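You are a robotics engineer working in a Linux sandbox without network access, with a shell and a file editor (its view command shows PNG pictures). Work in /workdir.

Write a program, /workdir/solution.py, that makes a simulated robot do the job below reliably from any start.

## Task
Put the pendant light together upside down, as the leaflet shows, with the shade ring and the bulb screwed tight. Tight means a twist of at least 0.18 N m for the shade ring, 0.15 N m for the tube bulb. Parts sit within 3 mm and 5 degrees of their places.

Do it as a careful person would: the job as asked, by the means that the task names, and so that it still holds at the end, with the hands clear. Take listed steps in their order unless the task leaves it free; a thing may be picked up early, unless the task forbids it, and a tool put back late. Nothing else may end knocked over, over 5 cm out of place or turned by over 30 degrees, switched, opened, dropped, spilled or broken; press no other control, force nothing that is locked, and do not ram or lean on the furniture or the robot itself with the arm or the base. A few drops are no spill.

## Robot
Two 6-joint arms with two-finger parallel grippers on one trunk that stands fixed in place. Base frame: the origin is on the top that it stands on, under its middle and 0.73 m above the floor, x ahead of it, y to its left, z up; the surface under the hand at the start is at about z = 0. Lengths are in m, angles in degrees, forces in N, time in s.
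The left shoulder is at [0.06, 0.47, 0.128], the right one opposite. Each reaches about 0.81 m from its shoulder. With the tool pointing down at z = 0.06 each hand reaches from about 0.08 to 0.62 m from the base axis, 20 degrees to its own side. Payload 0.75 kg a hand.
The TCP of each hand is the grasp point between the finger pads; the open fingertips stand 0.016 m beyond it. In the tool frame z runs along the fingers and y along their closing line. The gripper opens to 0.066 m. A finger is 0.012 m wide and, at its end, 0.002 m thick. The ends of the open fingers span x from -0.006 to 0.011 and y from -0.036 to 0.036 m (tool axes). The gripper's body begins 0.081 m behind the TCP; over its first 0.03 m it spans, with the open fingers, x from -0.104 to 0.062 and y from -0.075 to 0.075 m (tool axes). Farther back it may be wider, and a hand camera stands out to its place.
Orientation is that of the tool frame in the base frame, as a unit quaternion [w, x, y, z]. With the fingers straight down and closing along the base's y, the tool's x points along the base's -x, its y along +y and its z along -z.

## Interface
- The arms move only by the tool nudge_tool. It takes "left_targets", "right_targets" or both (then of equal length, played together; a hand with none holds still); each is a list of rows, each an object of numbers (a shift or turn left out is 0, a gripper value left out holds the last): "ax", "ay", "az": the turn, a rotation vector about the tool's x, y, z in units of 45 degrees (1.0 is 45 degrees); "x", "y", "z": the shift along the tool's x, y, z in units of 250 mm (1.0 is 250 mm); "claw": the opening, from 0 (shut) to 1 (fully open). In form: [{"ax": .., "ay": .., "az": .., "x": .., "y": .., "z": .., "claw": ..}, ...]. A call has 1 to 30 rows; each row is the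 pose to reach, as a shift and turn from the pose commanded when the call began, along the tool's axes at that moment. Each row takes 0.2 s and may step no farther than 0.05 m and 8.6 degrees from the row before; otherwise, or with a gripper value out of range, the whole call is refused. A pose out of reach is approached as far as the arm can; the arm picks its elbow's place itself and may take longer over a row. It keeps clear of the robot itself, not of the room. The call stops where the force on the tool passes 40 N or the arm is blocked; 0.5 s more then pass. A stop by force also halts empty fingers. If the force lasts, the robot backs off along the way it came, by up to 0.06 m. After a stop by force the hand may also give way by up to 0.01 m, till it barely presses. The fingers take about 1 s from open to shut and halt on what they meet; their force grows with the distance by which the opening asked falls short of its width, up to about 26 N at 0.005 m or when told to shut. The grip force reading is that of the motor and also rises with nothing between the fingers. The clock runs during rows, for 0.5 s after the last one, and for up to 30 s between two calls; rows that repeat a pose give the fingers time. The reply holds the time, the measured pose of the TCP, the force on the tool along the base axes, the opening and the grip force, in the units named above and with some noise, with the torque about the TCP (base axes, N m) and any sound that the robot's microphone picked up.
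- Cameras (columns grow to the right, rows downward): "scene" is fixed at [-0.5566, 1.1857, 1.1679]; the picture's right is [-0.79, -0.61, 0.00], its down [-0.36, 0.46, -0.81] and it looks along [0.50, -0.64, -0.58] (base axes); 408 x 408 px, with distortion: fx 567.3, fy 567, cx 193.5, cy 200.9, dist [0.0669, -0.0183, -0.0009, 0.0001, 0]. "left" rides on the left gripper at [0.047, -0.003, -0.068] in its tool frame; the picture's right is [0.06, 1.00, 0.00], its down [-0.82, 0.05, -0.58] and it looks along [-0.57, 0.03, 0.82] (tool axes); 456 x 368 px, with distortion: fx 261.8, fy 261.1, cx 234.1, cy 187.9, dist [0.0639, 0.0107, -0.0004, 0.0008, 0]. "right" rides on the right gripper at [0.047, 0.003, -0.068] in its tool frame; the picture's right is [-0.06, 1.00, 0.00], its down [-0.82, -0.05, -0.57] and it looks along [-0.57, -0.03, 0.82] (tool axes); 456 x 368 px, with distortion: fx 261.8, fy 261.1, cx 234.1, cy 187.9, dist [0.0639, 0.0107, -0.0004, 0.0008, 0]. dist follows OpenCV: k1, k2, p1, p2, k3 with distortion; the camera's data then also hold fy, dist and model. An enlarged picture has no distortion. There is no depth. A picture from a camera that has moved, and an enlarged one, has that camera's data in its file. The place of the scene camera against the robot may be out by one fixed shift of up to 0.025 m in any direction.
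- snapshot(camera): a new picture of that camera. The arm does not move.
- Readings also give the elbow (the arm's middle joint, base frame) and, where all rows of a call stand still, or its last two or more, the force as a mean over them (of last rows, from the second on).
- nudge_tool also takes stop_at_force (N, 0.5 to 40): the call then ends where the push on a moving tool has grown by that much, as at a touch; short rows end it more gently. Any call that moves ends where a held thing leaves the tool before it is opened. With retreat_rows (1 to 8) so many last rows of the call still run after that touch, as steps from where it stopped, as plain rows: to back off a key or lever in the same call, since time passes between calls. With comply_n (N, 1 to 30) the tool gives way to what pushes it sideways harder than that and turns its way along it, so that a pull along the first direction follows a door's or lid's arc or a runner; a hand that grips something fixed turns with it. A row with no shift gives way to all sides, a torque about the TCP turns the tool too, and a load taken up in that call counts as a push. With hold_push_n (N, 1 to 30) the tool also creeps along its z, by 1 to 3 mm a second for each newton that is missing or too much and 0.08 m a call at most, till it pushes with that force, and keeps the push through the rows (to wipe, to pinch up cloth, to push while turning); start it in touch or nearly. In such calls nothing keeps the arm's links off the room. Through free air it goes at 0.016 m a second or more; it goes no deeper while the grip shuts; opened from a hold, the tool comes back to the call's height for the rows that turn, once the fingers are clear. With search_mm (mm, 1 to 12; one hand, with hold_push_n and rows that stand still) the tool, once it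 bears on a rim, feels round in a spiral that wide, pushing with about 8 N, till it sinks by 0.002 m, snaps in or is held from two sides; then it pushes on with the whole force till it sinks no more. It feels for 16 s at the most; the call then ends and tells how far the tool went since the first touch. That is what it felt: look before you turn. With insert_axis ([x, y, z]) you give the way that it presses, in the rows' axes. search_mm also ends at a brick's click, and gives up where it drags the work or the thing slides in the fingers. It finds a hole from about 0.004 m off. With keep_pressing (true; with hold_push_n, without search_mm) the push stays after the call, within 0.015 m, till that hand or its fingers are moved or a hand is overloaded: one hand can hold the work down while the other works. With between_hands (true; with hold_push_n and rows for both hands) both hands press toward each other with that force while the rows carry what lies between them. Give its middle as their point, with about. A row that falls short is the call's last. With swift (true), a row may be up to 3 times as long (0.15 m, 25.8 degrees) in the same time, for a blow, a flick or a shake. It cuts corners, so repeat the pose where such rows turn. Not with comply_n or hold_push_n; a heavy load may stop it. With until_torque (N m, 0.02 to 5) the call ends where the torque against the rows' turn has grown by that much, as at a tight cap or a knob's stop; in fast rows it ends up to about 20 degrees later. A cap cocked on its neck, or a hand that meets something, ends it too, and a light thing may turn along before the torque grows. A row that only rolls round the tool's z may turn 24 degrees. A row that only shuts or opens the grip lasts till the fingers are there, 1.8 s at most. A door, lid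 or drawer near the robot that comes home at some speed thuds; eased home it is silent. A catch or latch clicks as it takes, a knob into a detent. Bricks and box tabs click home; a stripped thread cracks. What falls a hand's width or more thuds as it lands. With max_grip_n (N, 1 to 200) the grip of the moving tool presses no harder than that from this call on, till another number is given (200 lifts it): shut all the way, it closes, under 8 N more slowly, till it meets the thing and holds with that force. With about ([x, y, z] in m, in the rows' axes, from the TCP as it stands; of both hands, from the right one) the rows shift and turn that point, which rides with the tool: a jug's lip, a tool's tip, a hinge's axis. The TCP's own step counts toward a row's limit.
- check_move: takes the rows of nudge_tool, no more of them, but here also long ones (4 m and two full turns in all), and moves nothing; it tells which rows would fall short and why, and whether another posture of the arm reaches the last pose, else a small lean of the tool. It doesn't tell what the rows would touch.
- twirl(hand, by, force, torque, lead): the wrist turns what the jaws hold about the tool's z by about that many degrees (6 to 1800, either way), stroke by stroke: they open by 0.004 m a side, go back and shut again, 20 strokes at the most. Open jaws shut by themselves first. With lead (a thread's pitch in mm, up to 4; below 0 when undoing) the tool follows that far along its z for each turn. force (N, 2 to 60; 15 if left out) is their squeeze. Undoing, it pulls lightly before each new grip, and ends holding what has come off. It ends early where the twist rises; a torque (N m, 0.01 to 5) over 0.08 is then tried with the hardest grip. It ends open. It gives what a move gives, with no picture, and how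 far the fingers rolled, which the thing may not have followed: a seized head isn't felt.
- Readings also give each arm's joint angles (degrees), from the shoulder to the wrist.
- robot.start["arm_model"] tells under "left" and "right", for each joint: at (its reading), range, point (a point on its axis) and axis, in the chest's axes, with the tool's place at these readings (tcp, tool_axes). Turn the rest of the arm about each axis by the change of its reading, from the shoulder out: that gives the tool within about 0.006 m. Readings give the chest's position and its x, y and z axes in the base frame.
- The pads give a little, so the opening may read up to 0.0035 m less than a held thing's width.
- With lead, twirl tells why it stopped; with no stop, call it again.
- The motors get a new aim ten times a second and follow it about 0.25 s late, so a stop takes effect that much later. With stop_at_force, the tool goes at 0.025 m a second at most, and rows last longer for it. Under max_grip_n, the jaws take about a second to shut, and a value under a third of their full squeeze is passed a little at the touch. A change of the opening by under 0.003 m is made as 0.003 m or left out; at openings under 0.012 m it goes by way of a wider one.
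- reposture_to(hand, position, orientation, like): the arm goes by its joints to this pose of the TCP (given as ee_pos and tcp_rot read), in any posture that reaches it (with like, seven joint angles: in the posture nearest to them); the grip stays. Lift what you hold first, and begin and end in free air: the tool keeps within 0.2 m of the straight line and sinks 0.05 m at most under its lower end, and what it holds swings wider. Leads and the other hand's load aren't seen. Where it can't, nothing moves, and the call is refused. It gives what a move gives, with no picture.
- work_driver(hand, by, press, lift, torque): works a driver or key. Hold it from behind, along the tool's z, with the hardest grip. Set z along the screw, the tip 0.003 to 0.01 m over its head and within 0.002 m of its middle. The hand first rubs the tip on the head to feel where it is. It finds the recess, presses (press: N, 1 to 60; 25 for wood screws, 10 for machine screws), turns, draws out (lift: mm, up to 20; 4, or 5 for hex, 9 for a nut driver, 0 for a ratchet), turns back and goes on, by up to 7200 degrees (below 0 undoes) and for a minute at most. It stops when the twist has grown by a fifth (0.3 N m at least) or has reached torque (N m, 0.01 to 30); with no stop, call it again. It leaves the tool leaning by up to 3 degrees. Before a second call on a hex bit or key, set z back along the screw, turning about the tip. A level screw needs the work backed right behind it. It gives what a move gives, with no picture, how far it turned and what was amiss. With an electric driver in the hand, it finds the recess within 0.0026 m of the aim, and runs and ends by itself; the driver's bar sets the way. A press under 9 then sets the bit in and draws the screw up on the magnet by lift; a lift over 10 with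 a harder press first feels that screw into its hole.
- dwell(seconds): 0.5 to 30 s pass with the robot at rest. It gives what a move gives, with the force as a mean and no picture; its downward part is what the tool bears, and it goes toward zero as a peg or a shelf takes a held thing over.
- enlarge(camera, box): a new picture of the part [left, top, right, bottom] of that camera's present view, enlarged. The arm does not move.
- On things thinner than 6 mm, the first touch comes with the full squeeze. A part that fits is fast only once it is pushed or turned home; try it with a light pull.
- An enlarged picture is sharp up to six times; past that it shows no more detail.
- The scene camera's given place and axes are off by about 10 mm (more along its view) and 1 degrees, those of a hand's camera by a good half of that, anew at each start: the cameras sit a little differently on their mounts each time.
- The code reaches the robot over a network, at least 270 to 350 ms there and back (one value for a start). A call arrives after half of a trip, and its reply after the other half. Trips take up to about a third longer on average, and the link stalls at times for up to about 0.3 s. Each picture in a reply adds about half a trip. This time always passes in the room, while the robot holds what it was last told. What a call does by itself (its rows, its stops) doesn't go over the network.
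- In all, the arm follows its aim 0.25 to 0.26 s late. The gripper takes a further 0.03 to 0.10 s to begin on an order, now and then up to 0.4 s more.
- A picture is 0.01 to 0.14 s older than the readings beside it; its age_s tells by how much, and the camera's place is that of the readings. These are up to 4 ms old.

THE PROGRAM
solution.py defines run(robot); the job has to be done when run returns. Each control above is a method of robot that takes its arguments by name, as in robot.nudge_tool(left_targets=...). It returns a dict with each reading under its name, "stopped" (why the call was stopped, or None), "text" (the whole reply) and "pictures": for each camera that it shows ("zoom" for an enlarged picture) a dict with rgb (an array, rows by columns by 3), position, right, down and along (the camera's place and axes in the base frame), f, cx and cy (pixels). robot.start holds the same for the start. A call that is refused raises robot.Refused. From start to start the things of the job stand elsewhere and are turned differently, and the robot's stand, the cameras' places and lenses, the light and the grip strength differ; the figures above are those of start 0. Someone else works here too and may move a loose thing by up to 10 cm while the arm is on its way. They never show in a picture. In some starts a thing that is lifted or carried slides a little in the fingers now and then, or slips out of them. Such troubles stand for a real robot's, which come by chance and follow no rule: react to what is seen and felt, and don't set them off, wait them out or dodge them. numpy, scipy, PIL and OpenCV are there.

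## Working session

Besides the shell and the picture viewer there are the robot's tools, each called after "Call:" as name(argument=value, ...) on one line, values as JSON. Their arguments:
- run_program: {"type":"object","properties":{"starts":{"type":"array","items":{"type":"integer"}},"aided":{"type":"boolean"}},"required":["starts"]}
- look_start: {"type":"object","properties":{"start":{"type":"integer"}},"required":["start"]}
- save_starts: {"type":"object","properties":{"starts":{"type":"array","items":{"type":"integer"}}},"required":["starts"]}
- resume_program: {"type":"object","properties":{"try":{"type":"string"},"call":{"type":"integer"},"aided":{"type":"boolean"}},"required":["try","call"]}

Start 0 reads:
t: 0.0
left_ee_pos: [0.2864, 0.0328, 0.2375]
left_tcp_rot: [-0.006, 0.003, 1.0, 0.011]
left_ft_force: [-0.4, -0.5, 0.0]
left_ft_torque: [-0.01, -0.05, -0.03]
left_grip_width: 0.0659
left_gripper_force: 0.1
left_joint angles: [62.6, 32.0, 0.0, 41.2, 0.1, 108.1, 62.2]
left_elbow: [0.1569, 0.284, 0.3511]
right_ee_pos: [0.3343, -0.2504, 0.2401]
right_tcp_rot: [-0.007, -0.002, 1.0, -0.006]
right_ft_force: [-0.1, -0.3, 0.5]
right_ft_torque: [-0.01, 0.0, -0.01]
right_grip_width: 0.0659
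right_gripper_force: 0.1
right_joint angles: [38.7, -0.8, 0.0, 88.7, 0.0, 93.2, 38.4]
right_elbow: [0.103, -0.4349, 0.4291]
chest position: [-0.0001, 0.0, 0.128]
chest axes: [[1.0, 0.0, 0.0], [0.0, 1.0, 0.0], [0.0, 0.0, 1.0]]
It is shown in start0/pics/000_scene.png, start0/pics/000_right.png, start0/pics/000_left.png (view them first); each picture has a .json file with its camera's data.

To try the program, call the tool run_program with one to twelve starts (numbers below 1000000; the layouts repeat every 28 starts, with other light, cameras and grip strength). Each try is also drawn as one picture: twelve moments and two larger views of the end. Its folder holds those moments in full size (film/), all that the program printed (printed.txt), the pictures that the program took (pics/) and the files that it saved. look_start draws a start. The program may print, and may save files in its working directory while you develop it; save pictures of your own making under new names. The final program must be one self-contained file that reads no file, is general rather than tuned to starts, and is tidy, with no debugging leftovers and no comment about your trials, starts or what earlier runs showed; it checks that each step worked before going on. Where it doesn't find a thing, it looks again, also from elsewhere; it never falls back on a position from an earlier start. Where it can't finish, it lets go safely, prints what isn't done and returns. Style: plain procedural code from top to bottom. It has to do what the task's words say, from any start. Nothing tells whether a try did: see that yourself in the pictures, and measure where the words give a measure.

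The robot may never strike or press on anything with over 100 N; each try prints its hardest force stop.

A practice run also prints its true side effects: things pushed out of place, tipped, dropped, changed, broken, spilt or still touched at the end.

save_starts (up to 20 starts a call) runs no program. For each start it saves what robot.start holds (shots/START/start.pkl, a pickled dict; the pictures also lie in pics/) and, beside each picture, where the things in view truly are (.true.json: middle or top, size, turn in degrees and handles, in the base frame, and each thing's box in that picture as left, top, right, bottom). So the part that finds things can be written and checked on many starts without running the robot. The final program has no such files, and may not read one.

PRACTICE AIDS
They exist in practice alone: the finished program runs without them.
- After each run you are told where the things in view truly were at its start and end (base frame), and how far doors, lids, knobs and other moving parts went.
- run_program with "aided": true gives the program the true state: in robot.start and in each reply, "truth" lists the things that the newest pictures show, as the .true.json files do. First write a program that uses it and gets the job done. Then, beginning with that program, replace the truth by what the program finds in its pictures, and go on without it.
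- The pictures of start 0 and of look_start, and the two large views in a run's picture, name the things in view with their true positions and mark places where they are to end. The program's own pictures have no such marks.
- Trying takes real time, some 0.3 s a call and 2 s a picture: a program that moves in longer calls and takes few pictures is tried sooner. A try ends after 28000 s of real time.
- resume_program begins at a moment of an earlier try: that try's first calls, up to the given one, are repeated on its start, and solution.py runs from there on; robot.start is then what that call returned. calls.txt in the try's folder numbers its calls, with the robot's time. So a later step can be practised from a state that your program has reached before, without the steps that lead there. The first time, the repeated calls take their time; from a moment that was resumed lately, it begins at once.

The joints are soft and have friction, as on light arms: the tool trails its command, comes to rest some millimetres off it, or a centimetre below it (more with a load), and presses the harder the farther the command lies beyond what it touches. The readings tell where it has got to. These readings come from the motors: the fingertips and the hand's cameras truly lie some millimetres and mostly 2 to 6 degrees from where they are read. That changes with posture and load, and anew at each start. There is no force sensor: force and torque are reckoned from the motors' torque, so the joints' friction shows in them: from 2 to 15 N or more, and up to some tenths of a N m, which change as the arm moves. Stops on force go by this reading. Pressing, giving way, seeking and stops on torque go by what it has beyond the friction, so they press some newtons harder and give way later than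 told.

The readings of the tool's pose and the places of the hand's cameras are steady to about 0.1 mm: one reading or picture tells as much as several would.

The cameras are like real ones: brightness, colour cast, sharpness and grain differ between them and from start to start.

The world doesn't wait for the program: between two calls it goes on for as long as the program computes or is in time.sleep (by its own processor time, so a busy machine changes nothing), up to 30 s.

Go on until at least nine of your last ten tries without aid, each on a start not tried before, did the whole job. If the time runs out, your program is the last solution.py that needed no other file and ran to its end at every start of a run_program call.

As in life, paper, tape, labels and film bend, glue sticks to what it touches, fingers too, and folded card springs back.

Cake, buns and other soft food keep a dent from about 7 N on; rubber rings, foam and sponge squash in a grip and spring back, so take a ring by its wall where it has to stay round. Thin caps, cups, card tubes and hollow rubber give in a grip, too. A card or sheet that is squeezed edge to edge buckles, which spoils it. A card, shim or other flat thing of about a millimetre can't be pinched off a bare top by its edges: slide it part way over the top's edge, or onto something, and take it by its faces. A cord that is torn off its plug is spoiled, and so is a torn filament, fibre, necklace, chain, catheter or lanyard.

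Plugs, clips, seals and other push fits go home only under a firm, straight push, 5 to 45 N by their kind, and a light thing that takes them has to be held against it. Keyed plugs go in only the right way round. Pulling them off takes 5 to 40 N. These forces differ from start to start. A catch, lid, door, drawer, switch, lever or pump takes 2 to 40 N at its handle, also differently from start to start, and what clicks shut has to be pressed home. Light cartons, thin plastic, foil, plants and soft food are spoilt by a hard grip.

```bash
cd /workdir; ls -laR . | head -50; cat start0/pics/*.json; nproc; free -g; python3 -c "import cv2, scipy, numpy; print(cv2.__version__, scipy.__version__, numpy.__version__)"
```

```text
.:
total 16
drwxr-xr-x  4 agent agent 4096 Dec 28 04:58 .
drwxr-xr-x 22 root  root  4096 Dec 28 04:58 ..
drwxr-xr-x  2 agent agent 4096 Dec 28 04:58 pics
drwxr-xr-x  3 agent agent 4096 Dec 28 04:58 start0

./pics:
total 8
drwxr-xr-x 2 agent agent 4096 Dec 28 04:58 .
drwxr-xr-x 4 agent agent 4096 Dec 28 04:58 ..

./start0:
total 12
drwxr-xr-x 3 agent agent 4096 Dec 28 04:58 .
drwxr-xr-x 4 agent agent 4096 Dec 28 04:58 ..
drwxr-xr-x 2 agent agent 4096 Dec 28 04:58 pics

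./start0/pics:
total 740
drwxr-xr-x 2 agent agent   4096 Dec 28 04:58 .
drwxr-xr-x 3 agent agent   4096 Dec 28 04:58 ..
-rw-r--r-- 1 agent agent    275 Jan  1  1970 000_left.json
-rw-r--r-- 1 agent agent 234018 Jan  1  1970 000_left.png
-rw-r--r-- 1 agent agent    277 Jan  1  1970 000_right.json
-rw-r--r-- 1 agent agent 247787 Jan  1  1970 000_right.png
-rw-r--r-- 1 agent agent    278 Jan  1  1970 000_scene.json
-rw-r--r-- 1 agent agent 249712 Jan  1  1970 000_scene.png
{"position": [0.2395, 0.0288, 0.3062], "right": [-0.0518, 0.9985, 0.0212], "down": [0.823, 0.0306, 0.5672], "along": [0.5656, 0.0469, -0.8233], "f": 261.8, "cx": 234.1, "cy": 187.9, "fy": 261.1, "dist": [0.0639, 0.0107, -0.0004, 0.0008, 0], "model": "radial", "age_s": 0.028}{"position": [0.2884, -0.2466, 0.3095], "right": [0.0566, 0.9983, -0.0134], "down": [0.8242, -0.0391, 0.565], "along": [0.5635, -0.0431, -0.825], "f": 261.8, "cx": 234.1, "cy": 187.9, "fy": 261.1, "dist": [0.0639, 0.0107, -0.0004, 0.0008, 0], "model": "radial", "age_s": 0.041}{"position": [-0.5566, 1.1857, 1.1679], "right": [-0.7906, -0.6123, 0.0], "down": [-0.3573, 0.4613, -0.8121], "along": [0.4973, -0.642, -0.5835], "f": 567.3, "cx": 193.5, "cy": 200.9, "fy": 567.0, "dist": [0.0669, -0.0183, -0.0009, 0.0001, 0], "model": "radial", "age_s": 0.054}2
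               total        used        free      shared  buff/cache   available
Mem:               3           0           3           0           0           3
Swap:              0           0           0
4.12.0 1.16.1 2.3.5
```

View /workdir/start0/pics/000_scene.png

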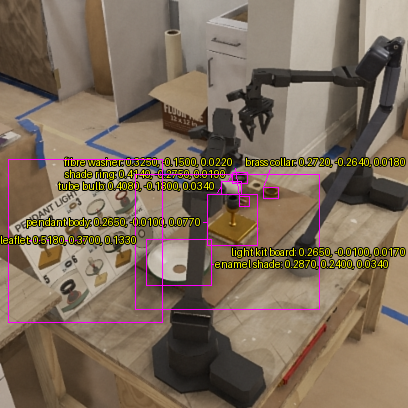

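View /workdir/start0/pics/000_right.png

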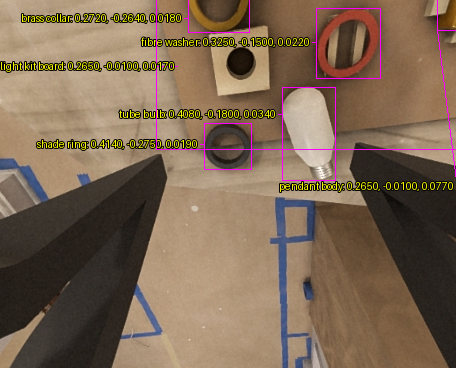

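View /workdir/start0/pics/000_left.png

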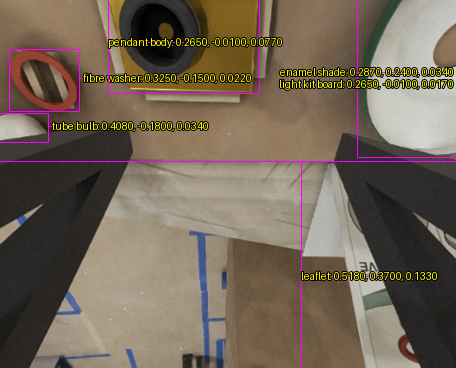

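Call:
save_starts(starts=[0,1,2,3,4,5,6,7,8,9,10,11,12,13,14,15,16,17,18,19])

```text
shots/0: start.pkl, pics/000_scene.true.json, pics/000_right.true.json, pics/000_left.true.json
shots/1: start.pkl, pics/000_scene.true.json, pics/000_right.true.json, pics/000_left.true.json
shots/2: start.pkl, pics/000_scene.true.json, pics/000_right.true.json, pics/000_left.true.json
shots/3: start.pkl, pics/000_scene.true.json, pics/000_right.true.json, pics/000_left.true.json
shots/4: start.pkl, pics/000_scene.true.json, pics/000_right.true.json, pics/000_left.true.json
shots/5: start.pkl, pics/000_scene.true.json, pics/000_right.true.json, pics/000_left.true.json
shots/6: start.pkl, pics/000_scene.true.json, pics/000_right.true.json, pics/000_left.true.json
shots/7: start.pkl, pics/000_scene.true.json, pics/000_right.true.json, pics/000_left.true.json
shots/8: start.pkl, pics/000_scene.true.json, pics/000_right.true.json, pics/000_left.true.json
shots/9: start.pkl, pics/000_scene.true.json, pics/000_right.true.json, pics/000_left.true.json
shots/10: start.pkl, pics/000_scene.true.json, pics/000_right.true.json, pics/000_left.true.json
shots/11: start.pkl, pics/000_scene.true.json, pics/000_right.true.json, pics/000_left.true.json
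shots/12: start.pkl, pics/000_scene.true.json, pics/000_right.true.json, pics/000_left.true.json
shots/13: start.pkl, pics/000_scene.true.json, pics/000_right.true.json, pics/000_left.true.json
shots/14: start.pkl, pics/000_scene.true.json, pics/000_right.true.json, pics/000_left.true.json
shots/15: start.pkl, pics/000_scene.true.json, pics/000_right.true.json, pics/000_left.true.json
shots/16: start.pkl, pics/000_scene.true.json, pics/000_right.true.json, pics/000_left.true.json
shots/17: start.pkl, pics/000_scene.true.json, pics/000_right.true.json, pics/000_left.true.json
shots/18: start.pkl, pics/000_scene.true.json, pics/000_right.true.json, pics/000_left.true.json
shots/19: start.pkl, pics/000_scene.true.json, pics/000_right.true.json, pics/000_left.true.json
```

```bash
cd /workdir; ls -R shots | head -30; for f in shots/0/pics/*.true.json; do echo $f; cat $f; echo; done
```

```text
shots:
0
1
10
11
12
13
14
15
16
17
18
19
2
3
4
5
6
7
8
9

shots/0:
pics
start.pkl

shots/0/pics:
000_left.json
000_left.png
000_left.true.json
shots/0/pics/000_left.true.json
{"time_s": 0.0, "things": [{"name": "brass collar", "centre": [0.272, -0.264, 0.018], "size": [0.053, 0.053, 0.012], "yaw": 95.0, "tilt": 0, "foot_top_z": [0.012, 0.024]}, {"name": "enamel shade", "centre": [0.287, 0.24, 0.034], "size": [0.19, 0.19, 0.043], "yaw": 14.0, "tilt": 0, "foot_top_z": [0.012, 0.055], "box": [357, -12, 480, 157]}, {"name": "fibre washer", "centre": [0.325, -0.15, 0.022], "size": [0.054, 0.054, 0.004], "yaw": -90.0, "tilt": 0, "foot_top_z": [0.02, 0.024], "box": [9, 49, 79, 111]}, {"name": "shade ring", "centre": [0.414, -0.275, 0.019], "size": [0.053, 0.053, 0.014], "yaw": 67.0, "tilt": 0, "foot_top_z": [0.012, 0.026]}, {"name": "tube bulb", "centre": [0.408, -0.18, 0.034], "size": [0.043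, 0.043, 0.11], "yaw": 105.0, "tilt": 90, "foot_top_z": [0.012, 0.055], "box": [-2, 113, 48, 142]}, {"name": "pendant body", "centre": [0.265, -0.01, 0.077], "size": [0.12, 0.12, 0.13], "yaw": -90.0, "tilt": 0, "foot_top_z": [0.012, 0.142], "box": [108, -4, 259, 93]}, {"name": "light kit board", "centre": [0.265, -0.01, 0.017], "size": [0.62, 0.3, 0.034], "yaw": -90.0, "tilt": 0, "foot_top_z": [0.0, 0.034], "box": [-10, -12, 480, 161]}, {"name": "leaflet", "centre": [0.518, 0.37, 0.133], "size": [0.42, 0.193, 0.265], "yaw": -90.0, "tilt": 0, "foot_top_z": [0.0, 0.265], "box": [301, 161, 479, 387]}]}
shots/0/pics/000_right.true.json
{"time_s": 0.0, "things": [{"name": "brass collar", "centre": [0.272, -0.264, 0.018], "size": [0.053, 0.053, 0.012], "yaw": 95.0, "tilt": 0, "foot_top_z": [0.012, 0.024], "box": [188, -1, 249, 32]}, {"name": "enamel shade", "centre": [0.287, 0.24, 0.034], "size": [0.19, 0.19, 0.043], "yaw": 14.0, "tilt": 0, "foot_top_z": [0.012, 0.055]}, {"name": "fibre washer", "centre": [0.325, -0.15, 0.022], "size": [0.054, 0.054, 0.004], "yaw": -90.0, "tilt": 0, "foot_top_z": [0.02, 0.024], "box": [316, 8, 380, 78]}, {"name": "shade ring", "centre": [0.414, -0.275, 0.019], "size": [0.053, 0.053, 0.014], "yaw": 67.0, "tilt": 0, "foot_top_z": [0.012, 0.026], "box": [204, 123, 251, 169]}, {"name": "tube bulb", "centre": [0.408, -0.18, 0.034], "size": [0.043, 0.043, 0.11], "yaw": 105.0, "tilt": 90, "foot_top_z": [0.012, 0.055], "box": [282, 87, 335, 180]}, {"name": "pendant body", "centre": [0.265, -0.01, 0.077], "size": [0.12, 0.12, 0.13], "yaw": -90.0, "tilt": 0, "foot_top_z": [0.012, 0.142], "box": [437, -12, 480, 30]}, {"name": "light kit board", "centre": [0.265, -0.01, 0.017], "size": [0.62, 0.3, 0.034], "yaw": -90.0, "tilt": 0, "foot_top_z": [0.0, 0.034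], "box": [156, -12, 480, 149]}, {"name": "leaflet", "centre": [0.518, 0.37, 0.133], "size": [0.42, 0.193, 0.265], "yaw": -90.0, "tilt": 0, "foot_top_z": [0.0, 0.265]}]}
shots/0/pics/000_scene.true.json
{"time_s": 0.0, "things": [{"name": "brass collar", "centre": [0.272, -0.264, 0.018], "size": [0.053, 0.053, 0.012], "yaw": 95.0, "tilt": 0, "foot_top_z": [0.012, 0.024], "box": [263, 187, 278, 198]}, {"name": "enamel shade", "centre": [0.287, 0.24, 0.034], "size": [0.19, 0.19, 0.043], "yaw": 14.0, "tilt": 0, "foot_top_z": [0.012, 0.055], "box": [146, 239, 211, 285]}, {"name": "fibre washer", "centre": [0.325, -0.15, 0.022], "size": [0.054, 0.054, 0.004], "yaw": -90.0, "tilt": 0, "foot_top_z": [0.02, 0.024], "box": [239, 196, 249, 206]}, {"name": "shade ring", "centre": [0.414, -0.275, 0.019], "size": [0.053, 0.053, 0.014], "yaw": 67.0, "tilt": 0, "foot_top_z": [0.012, 0.026], "box": [232, 172, 247, 183]}, {"name": "tube bulb", "centre": [0.408, -0.18, 0.034], "size": [0.043, 0.043, 0.11], "yaw": 105.0, "tilt": 90, "foot_top_z": [0.012, 0.055], "box": [221, 181, 241, 194]}, {"name": "pendant body", "centre": [0.265, -0.01, 0.077], "size": [0.12, 0.12, 0.13], "yaw": -90.0, "tilt": 0, "foot_top_z": [0.012, 0.142], "box": [207, 194, 257, 245]}, {"name": "light kit board", "centre": [0.265, -0.01, 0.017], "size": [0.62, 0.3, 0.034], "yaw": -90.0, "tilt": 0, "foot_top_z": [0.0, 0.034], "box": [135, 174, 319, 309]}, {"name": "leaflet", "centre": [0.518, 0.37, 0.133], "size": [0.42, 0.193, 0.265], "yaw": -90.0, "tilt": 0, "foot_top_z": [0.0, 0.265], "box": [8, 159, 162, 322]}]}
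```

Call:
save_starts(starts=[20,21,22,23,24,25,26,27])

```text
shots/20: start.pkl, pics/000_scene.true.json, pics/000_right.true.json, pics/000_left.true.json
shots/21: start.pkl, pics/000_scene.true.json, pics/000_right.true.json, pics/000_left.true.json
shots/22: start.pkl, pics/000_scene.true.json, pics/000_right.true.json, pics/000_left.true.json
shots/23: start.pkl, pics/000_scene.true.json, pics/000_right.true.json, pics/000_left.true.json
shots/24: start.pkl, pics/000_scene.true.json, pics/000_right.true.json, pics/000_left.true.json
shots/25: start.pkl, pics/000_scene.true.json, pics/000_right.true.json, pics/000_left.true.json
shots/26: start.pkl, pics/000_scene.true.json, pics/000_right.true.json, pics/000_left.true.json
shots/27: start.pkl, pics/000_scene.true.json, pics/000_right.true.json, pics/000_left.true.json
```

```bash
cd /workdir; cat > show_truth.py <<'E'
import json,glob,pickle
for s in range(28):
    try: t=json.load(open(f'shots/{s}/pics/000_scene.true.json'))
    except Exception as e: continue
    st=pickle.load(open(f'shots/{s}/start.pkl','rb'))
    print(s, st['left_ee_pos'], st['right_ee_pos'])
    for th in t['things']:
        print('   ',th['name'],th['centre'],th['size'],th['yaw'],th['tilt'],th['foot_top_z'], {k:v for k,v in th.items() if k not in('name','centre','size','yaw','tilt','foot_top_z','box')})
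E
python3 show_truth.py | head -130; python3 -c "
import pickle
st=pickle.load(open('shots/0/start.pkl','rb'))
for k,v in st.items():
    if k!='pictures': print(k,repr(v))
print({k:{a:(b if a!='rgb' else b.shape) for a,b in v.items()} for k,v in st['pictures'].items()})
"
```

```text
0 [0.2864, 0.0328, 0.2375] [0.3343, -0.2504, 0.2401]
    brass collar [0.272, -0.264, 0.018] [0.053, 0.053, 0.012] 95.0 0 [0.012, 0.024] {}
    enamel shade [0.287, 0.24, 0.034] [0.19, 0.19, 0.043] 14.0 0 [0.012, 0.055] {}
    fibre washer [0.325, -0.15, 0.022] [0.054, 0.054, 0.004] -90.0 0 [0.02, 0.024] {}
    shade ring [0.414, -0.275, 0.019] [0.053, 0.053, 0.014] 67.0 0 [0.012, 0.026] {}
    tube bulb [0.408, -0.18, 0.034] [0.043, 0.043, 0.11] 105.0 90 [0.012, 0.055] {}
    pendant body [0.265, -0.01, 0.077] [0.12, 0.12, 0.13] -90.0 0 [0.012, 0.142] {}
    light kit board [0.265, -0.01, 0.017] [0.62, 0.3, 0.034] -90.0 0 [0.0, 0.034] {}
    leaflet [0.518, 0.37, 0.133] [0.42, 0.193, 0.265] -90.0 0 [0.0, 0.265] {}
1 [0.3415, 0.0877, 0.2378] [0.3111, -0.1665, 0.2394]
    brass collar [0.332, 0.105, 0.018] [0.053, 0.053, 0.012] -171.0 0 [0.012, 0.024] {}
    enamel shade [0.3, 0.28, 0.034] [0.19, 0.19, 0.043] 66.0 0 [0.012, 0.055] {}
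    fibre washer [0.375, -0.15, 0.022] [0.054, 0.054, 0.004] -90.0 0 [0.02, 0.024] {}
    shade ring [0.281, -0.312, 0.019] [0.053, 0.053, 0.014] -34.0 0 [0.012, 0.026] {}
    tube bulb [0.444, -0.3, 0.033] [0.043, 0.043, 0.11] -31.0 91 [0.006, 0.061] {}
    pendant body [0.315, -0.01, 0.077] [0.12, 0.12, 0.13] -90.0 0 [0.012, 0.142] {}
    light kit board [0.315, -0.01, 0.017] [0.62, 0.3, 0.034] -90.0 0 [0.0, 0.034] {}
    leaflet [0.568, 0.37, 0.133] [0.42, 0.193, 0.265] -90.0 0 [0.0, 0.265] {}
2 [0.2872, 0.0236, 0.2372] [0.2887, -0.2051, 0.3009]
    brass collar [0.189, -0.159, 0.018] [0.053, 0.053, 0.012] -102.0 0 [0.012, 0.024] {}
    enamel shade [0.292, 0.27, 0.034] [0.19, 0.19, 0.043] -109.0 0 [0.012, 0.055] {}
    fibre washer [0.375, -0.15, 0.022] [0.054, 0.054, 0.004] -90.0 0 [0.02, 0.024] {}
    shade ring [0.297, -0.285, 0.019] [0.053, 0.053, 0.014] -103.0 0 [0.012, 0.026] {}
    tube bulb [0.178, -0.066, 0.034] [0.043, 0.043, 0.11] 136.0 90 [0.012, 0.055] {}
    pendant body [0.315, -0.01, 0.077] [0.12, 0.12, 0.13] -90.0 0 [0.012, 0.142] {}
    light kit board [0.315, -0.01, 0.017] [0.62, 0.3, 0.034] -90.0 0 [0.0, 0.034] {}
3 [0.3331, 0.116, 0.2382] [0.3532, -0.2224, 0.2398]
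    brass collar [0.15, -0.01, 0.018] [0.053, 0.053, 0.012] -70.0 0 [0.012, 0.024] {}
    enamel shade [0.26, 0.34, 0.034] [0.19, 0.19, 0.043] -26.0 0 [0.012, 0.055] {}
    fibre washer [0.325, -0.1, 0.022] [0.054, 0.054, 0.004] -90.0 0 [0.02, 0.024] {}
    shade ring [0.122, -0.145, 0.019] [0.053, 0.053, 0.014] 126.0 0 [0.012, 0.026] {}
    tube bulb [0.215, -0.228, 0.034] [0.043, 0.043, 0.11] 118.0 90 [0.012, 0.055] {}
    pendant body [0.265, 0.04, 0.077] [0.12, 0.12, 0.13] -90.0 0 [0.012, 0.142] {}
    light kit board [0.265, 0.04, 0.017] [0.62, 0.3, 0.034] -90.0 0 [0.0, 0.034] {}
    leaflet [0.518, 0.42, 0.133] [0.42, 0.193, 0.265] -90.0 0 [0.0, 0.265] {}
4 [0.2892, 0.2044, 0.2711] [0.3432, -0.0773, 0.2379]
    brass collar [0.248, 0.157, 0.018] [0.053, 0.053, 0.012] -1.0 0 [0.012, 0.024] {}
    enamel shade [0.341, 0.329, 0.034] [0.19, 0.19, 0.043] -170.0 0 [0.012, 0.055] {}
    fibre washer [0.375, -0.1, 0.022] [0.054, 0.054, 0.004] -90.0 0 [0.02, 0.024] {}
    shade ring [0.184, 0.057, 0.019] [0.053, 0.053, 0.014] -83.0 0 [0.012, 0.026] {}
    tube bulb [0.172, -0.17, 0.033] [0.043, 0.043, 0.11] 44.0 92 [0.006, 0.061] {}
    pendant body [0.315, 0.04, 0.077] [0.12, 0.12, 0.13] -90.0 0 [0.012, 0.142] {}
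    light kit board [0.315, 0.04, 0.017] [0.62, 0.3, 0.034] -90.0 0 [0.0, 0.034] {}
    leaflet [0.568, 0.42, 0.133] [0.42, 0.193, 0.265] -90.0 0 [0.0, 0.265] {}
5 [0.2716, 0.0993, 0.2842] [0.2926, -0.1985, 0.2627]
    brass collar [0.45, -0.263, 0.016] [0.053, 0.053, 0.012] 158.0 24 [-0.004, 0.037] {}
    enamel shade [0.267, 0.27, 0.034] [0.19, 0.19, 0.043] -22.0 0 [0.012, 0.055] {}
    fibre washer [0.375, -0.1, 0.022] [0.054, 0.054, 0.004] -90.0 0 [0.02, 0.024] {}
    shade ring [0.319, -0.182, 0.019] [0.053, 0.053, 0.014] -33.0 0 [0.012, 0.026] {}
    tube bulb [0.207, 0.015, 0.034] [0.043, 0.043, 0.11] 116.0 90 [0.012, 0.055] {}
    pendant body [0.315, 0.04, 0.077] [0.12, 0.12, 0.13] -90.0 0 [0.012, 0.142] {}
    light kit board [0.315, 0.04, 0.017] [0.62, 0.3, 0.034] -90.0 0 [0.0, 0.034] {}
6 [0.3947, 0.4712, 0.2319] [0.3986, -0.3129, 0.2395]
    brass collar [0.148, -0.152, 0.018] [0.053, 0.053, 0.012] 160.0 0 [0.012, 0.024] {}
    enamel shade [0.226, 0.234, 0.034] [0.19, 0.19, 0.043] 58.0 0 [0.012, 0.055] {}
    fibre washer [0.325, -0.15, 0.022] [0.054, 0.054, 0.004] -90.0 0 [0.02, 0.024] {}
    shade ring [0.151, -0.051, 0.019] [0.053, 0.053, 0.014] -85.0 0 [0.012, 0.026] {}
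    tube bulb [0.293, -0.344, 0.021] [0.043, 0.043, 0.11] -99.0 90 [-0.006, 0.047] {}
    leaflet [0.518, 0.37, 0.133] [0.42, 0.193, 0.265] -90.0 0 [0.0, 0.265] {}
    pendant body [0.265, -0.01, 0.077] [0.12, 0.12, 0.13] -90.0 0 [0.012, 0.142] {}
    light kit board [0.265, -0.01, 0.017] [0.62, 0.3, 0.034] -90.0 0 [0.0, 0.034] {}
    orange-banded battery pack [0.7, 0.73, 0.193] [0.11, 0.064, 0.056] -82.0 0 [0.165, 0.221] {}
7 [0.2871, 0.0205, 0.2375] [0.3267, -0.3154, 0.3152]
    brass collar [0.31, -0.314, 0.018] [0.053, 0.053, 0.012] -173.0 0 [0.012, 0.024] {}
    enamel shade [0.198, 0.236, 0.034] [0.19, 0.19, 0.043] 115.0 0 [0.012, 0.055] {}
    fibre washer [0.325, -0.15, 0.022] [0.054, 0.054, 0.004] -90.0 0 [0.02, 0.024] {}
    shade ring [0.214, -0.143, 0.019] [0.053, 0.053, 0.014] -39.0 0 [0.012, 0.026] {}
    tube bulb [0.274, -0.225, 0.034] [0.043, 0.043, 0.11] -109.0 90 [0.012, 0.055] {}
    pendant body [0.265, -0.01, 0.077] [0.12, 0.12, 0.13] -90.0 0 [0.012, 0.142] {}
    light kit board [0.265, -0.01, 0.017] [0.62, 0.3, 0.034] -90.0 0 [0.0, 0.034] {}
    leaflet [0.518, 0.37, 0.133] [0.42, 0.193, 0.265] -90.0 0 [0.0, 0.265] {}
8 [0.3426, 0.0825, 0.2375] [0.3543, -0.221, 0.2396]
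    brass collar [0.214, 0.092, 0.018] [0.053, 0.053, 0.012] -91.0 0 [0.012, 0.024] {}
    enamel shade [0.328, 0.274, 0.034] [0.19, 0.19, 0.043] 74.0 0 [0.012, 0.055] {}
    fibre washer [0.375, -0.15, 0.022] [0.054, 0.054, 0.004] -90.0 0 [0.02, 0.024] {}
    shade ring [0.176, -0.116, 0.019] [0.053, 0.053, 0.014] -56.0 0 [0.012, 0.026] {}
    tube bulb [0.171, -0.225, 0.034] [0.043, 0.043, 0.11] -108.0 90 [0.012, 0.055] {}
    pendant body [0.315, -0.01, 0.077] [0.12, 0.12, 0.13] -90.0 0 [0.012, 0.142] {}
    light kit board [0.315, -0.01, 0.017] [0.62, 0.3, 0.034] -90.0 0 [0.0, 0.034] {}
    leaflet [0.568, 0.37, 0.133] [0.42, 0.193, 0.265] -90.0 0 [0.0, 0.265] {}
9 [0.2866, 0.0254, 0.2374] [0.4055, -0.3481, 0.2401]
    brass collar [0.461, -0.145, 0.018] [0.053, 0.053, 0.012] -162.0 0 [0.012, 0.024] {}
    enamel shade [0.245, 0.207, 0.034] [0.19, 0.19, 0.043] -147.0 0 [0.012, 0.055] {}
    fibre washer [0.375, -0.15, 0.022] [0.054, 0.054, 0.004] -90.0 0 [0.02, 0.024] {}
    shade ring [0.21, -0.236, 0.019] [0.053, 0.053, 0.014] 141.0 0 [0.012, 0.026] {}
    tube bulb [0.377, -0.423, 0.022] [0.043, 0.043, 0.11] 130.0 90 [-0.007, 0.05] {}
    pendant body [0.315, -0.01, 0.077] [0.12, 0.12, 0.13] -90.0 0 [0.012, 0.142] {}
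    light kit board [0.315, -0.01, 0.017] [0.62, 0.3, 0.034] -90.0 0 [0.0, 0.034] {}
10 [0.2816, 0.0634, 0.271] [0.3502, -0.2276, 0.2401]
    brass collar [0.129, -0.192, 0.018] [0.053, 0.053, 0.012] -86.0 0 [0.012, 0.024] {}
    enamel shade [0.273, 0.337, 0.034] [0.19, 0.19, 0.043] -45.0 0 [0.012, 0.055] {}
    fibre washer [0.325, -0.1, 0.022] [0.054, 0.054, 0.004] -90.0 0 [0.02, 0.024] {}
    shade ring [0.247, -0.204, 0.019] [0.053, 0.053, 0.014] -66.0 0 [0.012, 0.026] {}
    tube bulb [0.129, -0.043, 0.034] [0.043, 0.043, 0.11] 70.0 90 [0.012, 0.055] {}
    pendant body [0.265, 0.04, 0.077] [0.12, 0.12, 0.13] -90.0 0 [0.012, 0.142] {}
    light kit board [0.265, 0.04, 0.017] [0.62, 0.3, 0.034] -90.0 0 [0.0, 0.034] {}
11 [0.2871, 0.0314, 0.268] [0.2903, -0.2034, 0.2847]
    brass collar [0.132, -0.243, 0.018] [0.053, 0.053, 0.012] -16.0 0 [0.012, 0.024] {}
    enamel shade [0.261, 0.251, 0.034] [0.19, 0.19, 0.043] -109.0 0 [0.012, 0.055] {}
    fibre washer [0.325, -0.15, 0.022] [0.054, 0.054, 0.004] -90.0 0 [0.02, 0.024] {}
    shade ring [0.407, -0.246, 0.019] [0.053, 0.053, 0.014] -57.0 0 [0.012, 0.026] {}
    tube bulb [0.398, -0.165, 0.034] [0.043, 0.043, 0.11] -121.0 90 [0.012, 0.055] {}
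    pendant body [0.265, -0.01, 0.077] [0.12, 0.12, 0.13] -90.0 0 [0.012, 0.142] {}
    light kit board [0.265, -0.01, 0.017] [0.62, 0.3, 0.034] -90.0 0 [0.0, 0.034] {}
    leaflet [0.518, 0.37, 0.133] [0.42, 0.193, 0.265] -90.0 0 [0.0, 0.265] {}
12 [0.3473, 0.0609, 0.2375] [0.3152, -0.16, 0.2724]
    brass collar [0.156, -0.052, 0.015] [0.053, 0.053, 0.012] 8.0 21 [-0.001, 0.031] {}
    enamel shade [0.282, 0.261, 0.034] [0.19, 0.19, 0.043] -152.0 0 [0.012, 0.055] {}
    fibre washer [0.375, -0.1, 0.022] [0.054, 0.054, 0.004] -90.0 0 [0.02, 0.024] {}
    shade ring [0.29, -0.262, 0.019] [0.053, 0.053, 0.014] -112.0 0 [0.012, 0.026] {}
    tube bulb [0.312, -0.168, 0.034] [0.043, 0.043, 0.11] -89.0 90 [0.012, 0.055] {}
    pendant body [0.315, 0.04, 0.077] [0.12, 0.12, 0.13] -90.0 0 [0.012, 0.142] {}
    light kit board [0.315, 0.04, 0.017] [0.62, 0.3, 0.034] -90.0 0 [0.0, 0.034] {}
    leaflet [0.568, 0.42, 0.133] [0.42, 0.193, 0.265] -90.0 0 [0.0, 0.265] {}
13 [0.3422, 0.0857, 0.2382] [0.2759, -0.222, 0.328]
    brass collar [0.167, -0.169, 0.018] [0.053, 0.053, 0.012] 90.0 0 [0.012, 0.024] {}
    enamel shade [0.273, 0.27, 0.034] [0.19, 0.19, 0.043] 28.0 0 [0.012, 0.055] {}
    fibre washer [0.375, -0.1, 0.022] [0.054, 0.054, 0.004] -90.0 0 [0.02, 0.024] {}
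    shade ring [0.307, -0.173, 0.019] [0.053, 0.053, 0.014] -99.0 0 [0.012, 0.026] {}
    tube bulb [0.269, -0.248, 0.034] [0.043, 0.043, 0.11] -7.0 90 [0.012, 0.055] {}
    pendant body [0.315, 0.04, 0.077] [0.12, 0.12, 0.13] -90.0 0 [0.012, 0.142] {}
    light kit board [0.315, 0.04, 0.017] [0.62, 0.3, 0.034] -90.0 0 [0.0, 0.034] {}
    leaflet [0.568, 0.42, 0.133] [0.42, 0.193, 0.265] -90.0 0 [0.0, 0.265] {}
14 [0.2875, 0.0134, 0.2375] [0.3062, -0.2861, 0.3334]
    brass collar [0.268, -0.336, 0.013] [0.053, 0.053, 0.012] 92.0 17 [0.0, 0.027] {}
    enamel shade [0.264, 0.261, 0.034] [0.19, 0.19, 0.043] -114.0 0 [0.012, 0.055] {}
    fibre washer [0.325, -0.15, 0.022] [0.054, 0.054, 0.004] -90.0 0 [0.02, 0.024] {}
    shade ring [0.176, -0.2, 0.019] [0.053, 0.053, 0.014] -94.0 0 [0.012, 0.026] {}
    tube bulb [0.374, -0.24, 0.034] [0.043, 0.043, 0.11] -85.0 90 [0.012, 0.055] {}
    pendant body [0.265, -0.01, 0.077] [0.12, 0.12, 0.13] -90.0 0 [0.012, 0.142] {}
stopped None
text 't: 0.0\nleft_ee_pos: [0.2864, 0.0328, 0.2375]\nleft_tcp_rot: [-0.006, 0.003, 1.0, 0.011]\nleft_ft_force: [-0.4, -0.5, 0.0]\nleft_ft_torque: [-0.01, -0.05, -0.03]\nleft_grip_width: 0.0659\nleft_gripper_force: 0.1\nleft_joint angles: [62.6, 32.0, 0.0, 41.2, 0.1, 108.1, 62.2]\nleft_elbow: [0.1569, 0.284, 0.3511]\nright_ee_pos: [0.3343, -0.2504, 0.2401]\nright_tcp_rot: [-0.007, -0.002, 1.0, -0.006]\nright_ft_force: [-0.1, -0.3, 0.5]\nright_ft_torque: [-0.01, 0.0, -0.01]\nright_grip_width: 0.0659\nright_gripper_force: 0.1\nright_joint angles: [38.7, -0.8, 0.0, 88.7, 0.0, 93.2, 38.4]\nright_elbow: [0.103, -0.4349, 0.4291]\nchest position: [-0.0001, 0.0, 0.128]\nchest axes: [[1.0, 0.0, 0.0], [0.0, 1.0, 0.0], [0.0, 0.0, 1.0]]'
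t 0.0
left_ee_pos [0.2864, 0.0328, 0.2375]
left_tcp_rot [-0.006, 0.003, 1.0, 0.011]
left_ft_force [-0.4, -0.5, 0.0]
left_ft_torque [-0.01, -0.05, -0.03]
left_grip_width 0.0659
left_gripper_force 0.1
left_joint angles [62.6, 32.0, 0.0, 41.2, 0.1, 108.1, 62.2]
left_elbow [0.1569, 0.284, 0.3511]
right_ee_pos [0.3343, -0.2504, 0.2401]
right_tcp_rot [-0.007, -0.002, 1.0, -0.006]
right_ft_force [-0.1, -0.3, 0.5]
right_ft_torque [-0.01, 0.0, -0.01]
right_grip_width 0.0659
right_gripper_force 0.1
right_joint angles [38.7, -0.8, 0.0, 88.7, 0.0, 93.2, 38.4]
right_elbow [0.103, -0.4349, 0.4291]
chest position [-0.0001, 0.0, 0.128]
chest axes [[1.0, 0.0, 0.0], [0.0, 1.0, 0.0], [0.0, 0.0, 1.0]]
arm_model {'left': {'at': [62.59, 32.04, 0.0, 41.2, 0.09, 108.13, 62.18], 'range': [[-175.0, 175.0], [-104.0, 70.0], [0.0, 0.0], [2.0, 178.0], [-175.0, 175.0], [-105.0, 126.0], [-175.0, 175.0]], 'point': [[0.06, 0.47, -0.048], [0.06, 0.47, 0.0], [0.06, 0.47, 0.0], [0.1565, 0.2839, 0.2228], [0.2447, 0.1139, 0.2804], [0.2888, 0.0289, 0.3093], [0.2875, 0.0311, 0.2045]], 'axis': [[0.0, 0.0, -1.0], [0.8877, 0.4604, 0.0], [0.0, 0.0, 0.0], [0.8877, 0.4604, 0.0], [-0.4408, 0.85, -0.2883], [0.8879, 0.46, -0.0015], [0.0123, -0.0206, 0.9997]], 'slides': [False, False, False, False, False, False, False], 'tcp': [0.2864, 0.033, 0.1096], 'tool_axes': [[-0.9999, 0.0067, 0.0117], [0.0069, 0.9998, 0.0205], [-0.0115, 0.0206, -0.9997]]}, 'right': {'at': [38.69, -0.77, 0.0, 88.67, -0.03, 93.22, 38.41], 'range': [[-175.0, 175.0], [-104.0, 70.0], [0.0, 0.0], [2.0, 178.0], [-175.0, 175.0], [-105.0, 126.0], [-175.0, 175.0]], 'point': [[0.06, -0.47, -0.048], [0.06, -0.47, 0.0], [0.06, -0.47, 0.0], [0.1033, -0.4353, 0.3008], [0.2594, -0.3103, 0.3081], [0.3374, -0.2479, 0.3118], [0.3358, -0.2492, 0.207]], 'axis': [[0.0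, 0.0, 1.0], [-0.6251, 0.7805, 0.0], [0.0, 0.0, 0.0], [-0.6251, 0.7805, 0.0], [0.78, 0.6247, 0.0365], [-0.6251, 0.7805, -0.0006], [-0.015, -0.0127, -0.9998]], 'slides': [False, False, False, False, False, False, False], 'tcp': [0.3344, -0.2504, 0.1121], 'tool_axes': [[-0.9999, -0.004, 0.0143], [-0.0042, 0.9999, -0.0127], [-0.0142, -0.0127, -0.9998]]}}
{'scene': {'position': array([-0.5566,  1.1857,  1.1679]), 'right': array([-0.7906, -0.6123,  0.    ]), 'down': array([-0.3573,  0.4613, -0.8121]), 'along': array([ 0.4973, -0.642 , -0.5835]), 'f': 567.3, 'cx': 193.5, 'cy': 200.9, 'fy': 567.0, 'dist': array([ 0.0669, -0.0183, -0.0009,  0.0001,  0.    ]), 'model': 'radial', 'age_s': 0.054, 'rgb': (408, 408, 3)}, 'right': {'position': array([ 0.2884, -0.2466,  0.3095]), 'right': array([ 0.0566,  0.9983, -0.0134]), 'down': array([ 0.8242, -0.0391,  0.565 ]), 'along': array([ 0.5635, -0.0431, -0.825 ]), 'f': 261.8, 'cx': 234.1, 'cy': 187.9, 'fy': 261.1, 'dist': array([ 0.0639,  0.0107, -0.0004,  0.0008,  0.    ]), 'model': 'radial', 'age_s': 0.041, 'rgb': (368, 456, 3)}, 'left': {'position': array([0.2395, 0.0288, 0.3062]), 'right': array([-0.0518,  0.9985,  0.0212]), 'down': array([0.823 , 0.0306, 0.5672]), 'along': array([ 0.5656,  0.0469, -0.8233]), 'f': 261.8, 'cx': 234.1, 'cy': 187.9, 'fy': 261.1, 'dist': array([ 0.0639,  0.0107, -0.0004,  0.0008,  0.    ]), 'model': 'radial', 'age_s': 0.028, 'rgb': (368, 456, 3)}}Exception ignored on flushing sys.stdout:
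BrokenPipeError: [Errno 32] Broken pipe
```

```bash
cd /workdir; python3 show_truth.py | tail -n +128 | grep -v -e 'light kit' -e 'leaflet' -e 'washer' | cut -c1-110; python3 - <<'E'
import cv2, numpy as np
for k in range(2):
    rows=[]
    ims=[cv2.imread(f'shots/{s}/pics/000_scene.png') for s in range(k*14,k*14+14)]
    ims=[cv2.resize(i,(408,408)) for i in ims]+[np.zeros((408,408,3),np.uint8)]
    im=np.vstack([np.hstack(ims[r*5:r*5+5]) for r in range(3)])
    cv2.imwrite(f'pics/scenes{k}.png',im)
E
```

```text
    shade ring [0.176, -0.2, 0.019] [0.053, 0.053, 0.014] -94.0 0 [0.012, 0.026] {}
    tube bulb [0.374, -0.24, 0.034] [0.043, 0.043, 0.11] -85.0 90 [0.012, 0.055] {}
    pendant body [0.265, -0.01, 0.077] [0.12, 0.12, 0.13] -90.0 0 [0.012, 0.142] {}
15 [0.3491, 0.0506, 0.2375] [0.3083, -0.1716, 0.2397]
    brass collar [0.19, -0.147, 0.018] [0.053, 0.053, 0.012] -19.0 0 [0.012, 0.024] {}
    enamel shade [0.27, 0.207, 0.034] [0.19, 0.19, 0.043] -103.0 0 [0.012, 0.055] {}
    shade ring [0.206, 0.007, 0.019] [0.053, 0.053, 0.014] -30.0 0 [0.012, 0.026] {}
    tube bulb [0.3, -0.168, 0.034] [0.043, 0.043, 0.11] 87.0 90 [0.012, 0.055] {}
    pendant body [0.315, -0.01, 0.077] [0.12, 0.12, 0.13] -90.0 0 [0.012, 0.142] {}
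16 [0.2871, 0.0266, 0.2375] [0.3324, -0.3546, 0.3156]
    brass collar [0.262, -0.318, 0.018] [0.053, 0.053, 0.012] 65.0 0 [0.012, 0.024] {}
    enamel shade [0.296, 0.196, 0.034] [0.19, 0.19, 0.043] 132.0 0 [0.012, 0.055] {}
    shade ring [0.211, -0.04, 0.019] [0.053, 0.053, 0.014] 93.0 0 [0.012, 0.026] {}
    tube bulb [0.342, -0.342, 0.022] [0.043, 0.043, 0.11] -3.0 90 [0.0, 0.043] {}
    pendant body [0.315, -0.01, 0.077] [0.12, 0.12, 0.13] -90.0 0 [0.012, 0.142] {}
17 [0.2838, 0.049, 0.2641] [0.3704, -0.2713, 0.2601]
    brass collar [0.129, -0.018, 0.018] [0.053, 0.053, 0.012] 65.0 0 [0.012, 0.024] {}
    enamel shade [0.215, 0.244, 0.034] [0.19, 0.19, 0.043] -72.0 0 [0.012, 0.055] {}
    shade ring [0.126, -0.162, 0.019] [0.053, 0.053, 0.014] -152.0 0 [0.012, 0.026] {}
    tube bulb [0.409, -0.211, 0.034] [0.043, 0.043, 0.11] -103.0 90 [0.012, 0.055] {}
    pendant body [0.265, -0.01, 0.077] [0.12, 0.12, 0.13] -90.0 0 [0.012, 0.142] {}
18 [0.2883, 0.0085, 0.2375] [0.4337, -0.3935, 0.2396]
    brass collar [0.423, -0.375, 0.006] [0.053, 0.053, 0.012] -30.0 0 [0.0, 0.012] {}
    enamel shade [0.354, 0.173, 0.034] [0.19, 0.19, 0.043] -89.0 0 [0.012, 0.055] {}
    shade ring [0.243, -0.137, 0.019] [0.053, 0.053, 0.014] -171.0 0 [0.012, 0.026] {}
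    tube bulb [0.463, -0.144, 0.034] [0.043, 0.043, 0.11] 166.0 90 [0.012, 0.055] {}
    pendant body [0.315, -0.01, 0.077] [0.12, 0.12, 0.13] -90.0 0 [0.012, 0.142] {}
19 [0.3961, 0.4701, 0.2634] [0.4067, -0.4039, 0.2702]
    brass collar [0.433, -0.368, 0.018] [0.053, 0.053, 0.012] 61.0 0 [0.012, 0.024] {}
    enamel shade [0.225, 0.155, 0.034] [0.19, 0.19, 0.043] -112.0 0 [0.012, 0.055] {}
    shade ring [0.347, -0.378, 0.016] [0.053, 0.053, 0.014] -54.0 22 [-0.004, 0.037] {}
    tube bulb [0.446, -0.258, 0.034] [0.043, 0.043, 0.11] -51.0 90 [0.012, 0.055] {}
    orange-banded battery pack [0.75, 0.68, 0.193] [0.11, 0.064, 0.056] -82.0 0 [0.165, 0.221] {}
    pendant body [0.315, -0.06, 0.077] [0.12, 0.12, 0.13] -90.0 0 [0.012, 0.142] {}
20 [0.2829, 0.0568, 0.2744] [0.3422, -0.2389, 0.2398]
    brass collar [0.349, -0.114, 0.018] [0.053, 0.053, 0.012] 5.0 0 [0.012, 0.024] {}
    enamel shade [0.21, 0.275, 0.034] [0.19, 0.19, 0.043] 177.0 0 [0.012, 0.055] {}
    shade ring [0.126, -0.079, 0.019] [0.053, 0.053, 0.014] 177.0 0 [0.012, 0.026] {}
    tube bulb [0.2, -0.314, 0.022] [0.043, 0.043, 0.11] -78.0 90 [-0.005, 0.048] {}
    pendant body [0.215, 0.04, 0.077] [0.12, 0.12, 0.13] -90.0 0 [0.012, 0.142] {}
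21 [0.328, 0.1298, 0.2381] [0.3136, -0.1625, 0.24]
    brass collar [0.299, -0.092, 0.018] [0.053, 0.053, 0.012] -175.0 0 [0.012, 0.024] {}
    enamel shade [0.328, 0.246, 0.034] [0.19, 0.19, 0.043] -112.0 0 [0.012, 0.055] {}
    shade ring [0.172, -0.149, 0.019] [0.053, 0.053, 0.014] 119.0 0 [0.012, 0.026] {}
    tube bulb [0.141, -0.103, 0.025] [0.043, 0.043, 0.11] -93.0 97 [-0.012, 0.062] {}
    pendant body [0.315, 0.04, 0.077] [0.12, 0.12, 0.13] -90.0 0 [0.012, 0.142] {}
22 [0.3001, 0.469, 0.3238] [0.3121, -0.2784, 0.3317]
    brass collar [0.395, -0.314, 0.018] [0.053, 0.053, 0.012] -83.0 0 [0.012, 0.024] {}
    enamel shade [0.185, 0.246, 0.034] [0.19, 0.19, 0.043] 86.0 0 [0.012, 0.055] {}
    shade ring [0.111, -0.181, 0.018] [0.053, 0.053, 0.014] -77.0 26 [-0.003, 0.038] {}
    tube bulb [0.3, -0.303, 0.034] [0.043, 0.043, 0.11] 144.0 90 [0.012, 0.055] {}
    pendant body [0.265, -0.01, 0.077] [0.12, 0.12, 0.13] -90.0 0 [0.012, 0.142] {}
23 [0.2869, 0.0223, 0.2378] [0.3441, -0.3282, 0.2969]
    brass collar [0.342, -0.214, 0.018] [0.053, 0.053, 0.012] -92.0 0 [0.012, 0.024] {}
    enamel shade [0.238, 0.222, 0.034] [0.19, 0.19, 0.043] -179.0 0 [0.012, 0.055] {}
    shade ring [0.223, -0.276, 0.017] [0.053, 0.053, 0.014] -115.0 24 [-0.003, 0.038] {}
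    tube bulb [0.206, -0.143, 0.034] [0.043, 0.043, 0.11] 170.0 90 [0.012, 0.055] {}
    pendant body [0.215, 0.04, 0.077] [0.12, 0.12, 0.13] -90.0 0 [0.012, 0.142] {}
24 [0.3483, 0.0562, 0.2371] [0.3082, -0.1717, 0.2393]
    brass collar [0.145, -0.03, 0.018] [0.053, 0.053, 0.012] 98.0 0 [0.012, 0.024] {}
    enamel shade [0.28, 0.246, 0.034] [0.19, 0.19, 0.043] -24.0 0 [0.012, 0.055] {}
    shade ring [0.249, -0.178, 0.019] [0.053, 0.053, 0.014] -159.0 0 [0.012, 0.026] {}
    tube bulb [0.402, -0.169, 0.034] [0.043, 0.043, 0.11] 128.0 90 [0.012, 0.055] {}
    pendant body [0.265, -0.01, 0.077] [0.12, 0.12, 0.13] -90.0 0 [0.012, 0.142] {}
25 [0.3402, 0.0955, 0.2615] [0.3082, -0.1721, 0.2396]
    brass collar [0.453, -0.17, 0.018] [0.053, 0.053, 0.012] -85.0 0 [0.012, 0.024] {}
    enamel shade [0.337, 0.254, 0.034] [0.19, 0.19, 0.043] 175.0 0 [0.012, 0.055] {}
    shade ring [0.196, -0.096, 0.019] [0.053, 0.053, 0.014] -65.0 0 [0.012, 0.026] {}
    tube bulb [0.408, -0.3, 0.023] [0.043, 0.043, 0.11] -28.0 94 [-0.007, 0.053] {}
    pendant body [0.315, 0.04, 0.077] [0.12, 0.12, 0.13] -90.0 0 [0.012, 0.142] {}
26 [0.3367, 0.1035, 0.2376] [0.3213, -0.1467, 0.2804]
    brass collar [0.472, -0.106, 0.016] [0.053, 0.053, 0.012] 74.0 23 [-0.003, 0.034] {}
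    enamel shade [0.254, 0.24, 0.034] [0.19, 0.19, 0.043] -70.0 0 [0.012, 0.055] {}
    shade ring [0.453, -0.211, 0.019] [0.053, 0.053, 0.014] -25.0 0 [0.012, 0.026] {}
    tube bulb [0.172, -0.071, 0.034] [0.043, 0.043, 0.11] 16.0 90 [0.012, 0.055] {}
    pendant body [0.315, 0.04, 0.077] [0.12, 0.12, 0.13] -90.0 0 [0.012, 0.142] {}
27 [0.3449, 0.0759, 0.2378] [0.3083, -0.1721, 0.2394]
    brass collar [0.181, -0.009, 0.018] [0.053, 0.053, 0.012] -39.0 0 [0.012, 0.024] {}
    enamel shade [0.254, 0.25, 0.034] [0.19, 0.19, 0.043] 77.0 0 [0.012, 0.055] {}
    shade ring [0.277, -0.296, 0.013] [0.053, 0.053, 0.014] -94.0 13 [0.0, 0.026] {}
    tube bulb [0.235, -0.086, 0.034] [0.043, 0.043, 0.11] 158.0 90 [0.012, 0.055] {}
    pendant body [0.315, 0.04, 0.077] [0.12, 0.12, 0.13] -90.0 0 [0.012, 0.142] {}
```

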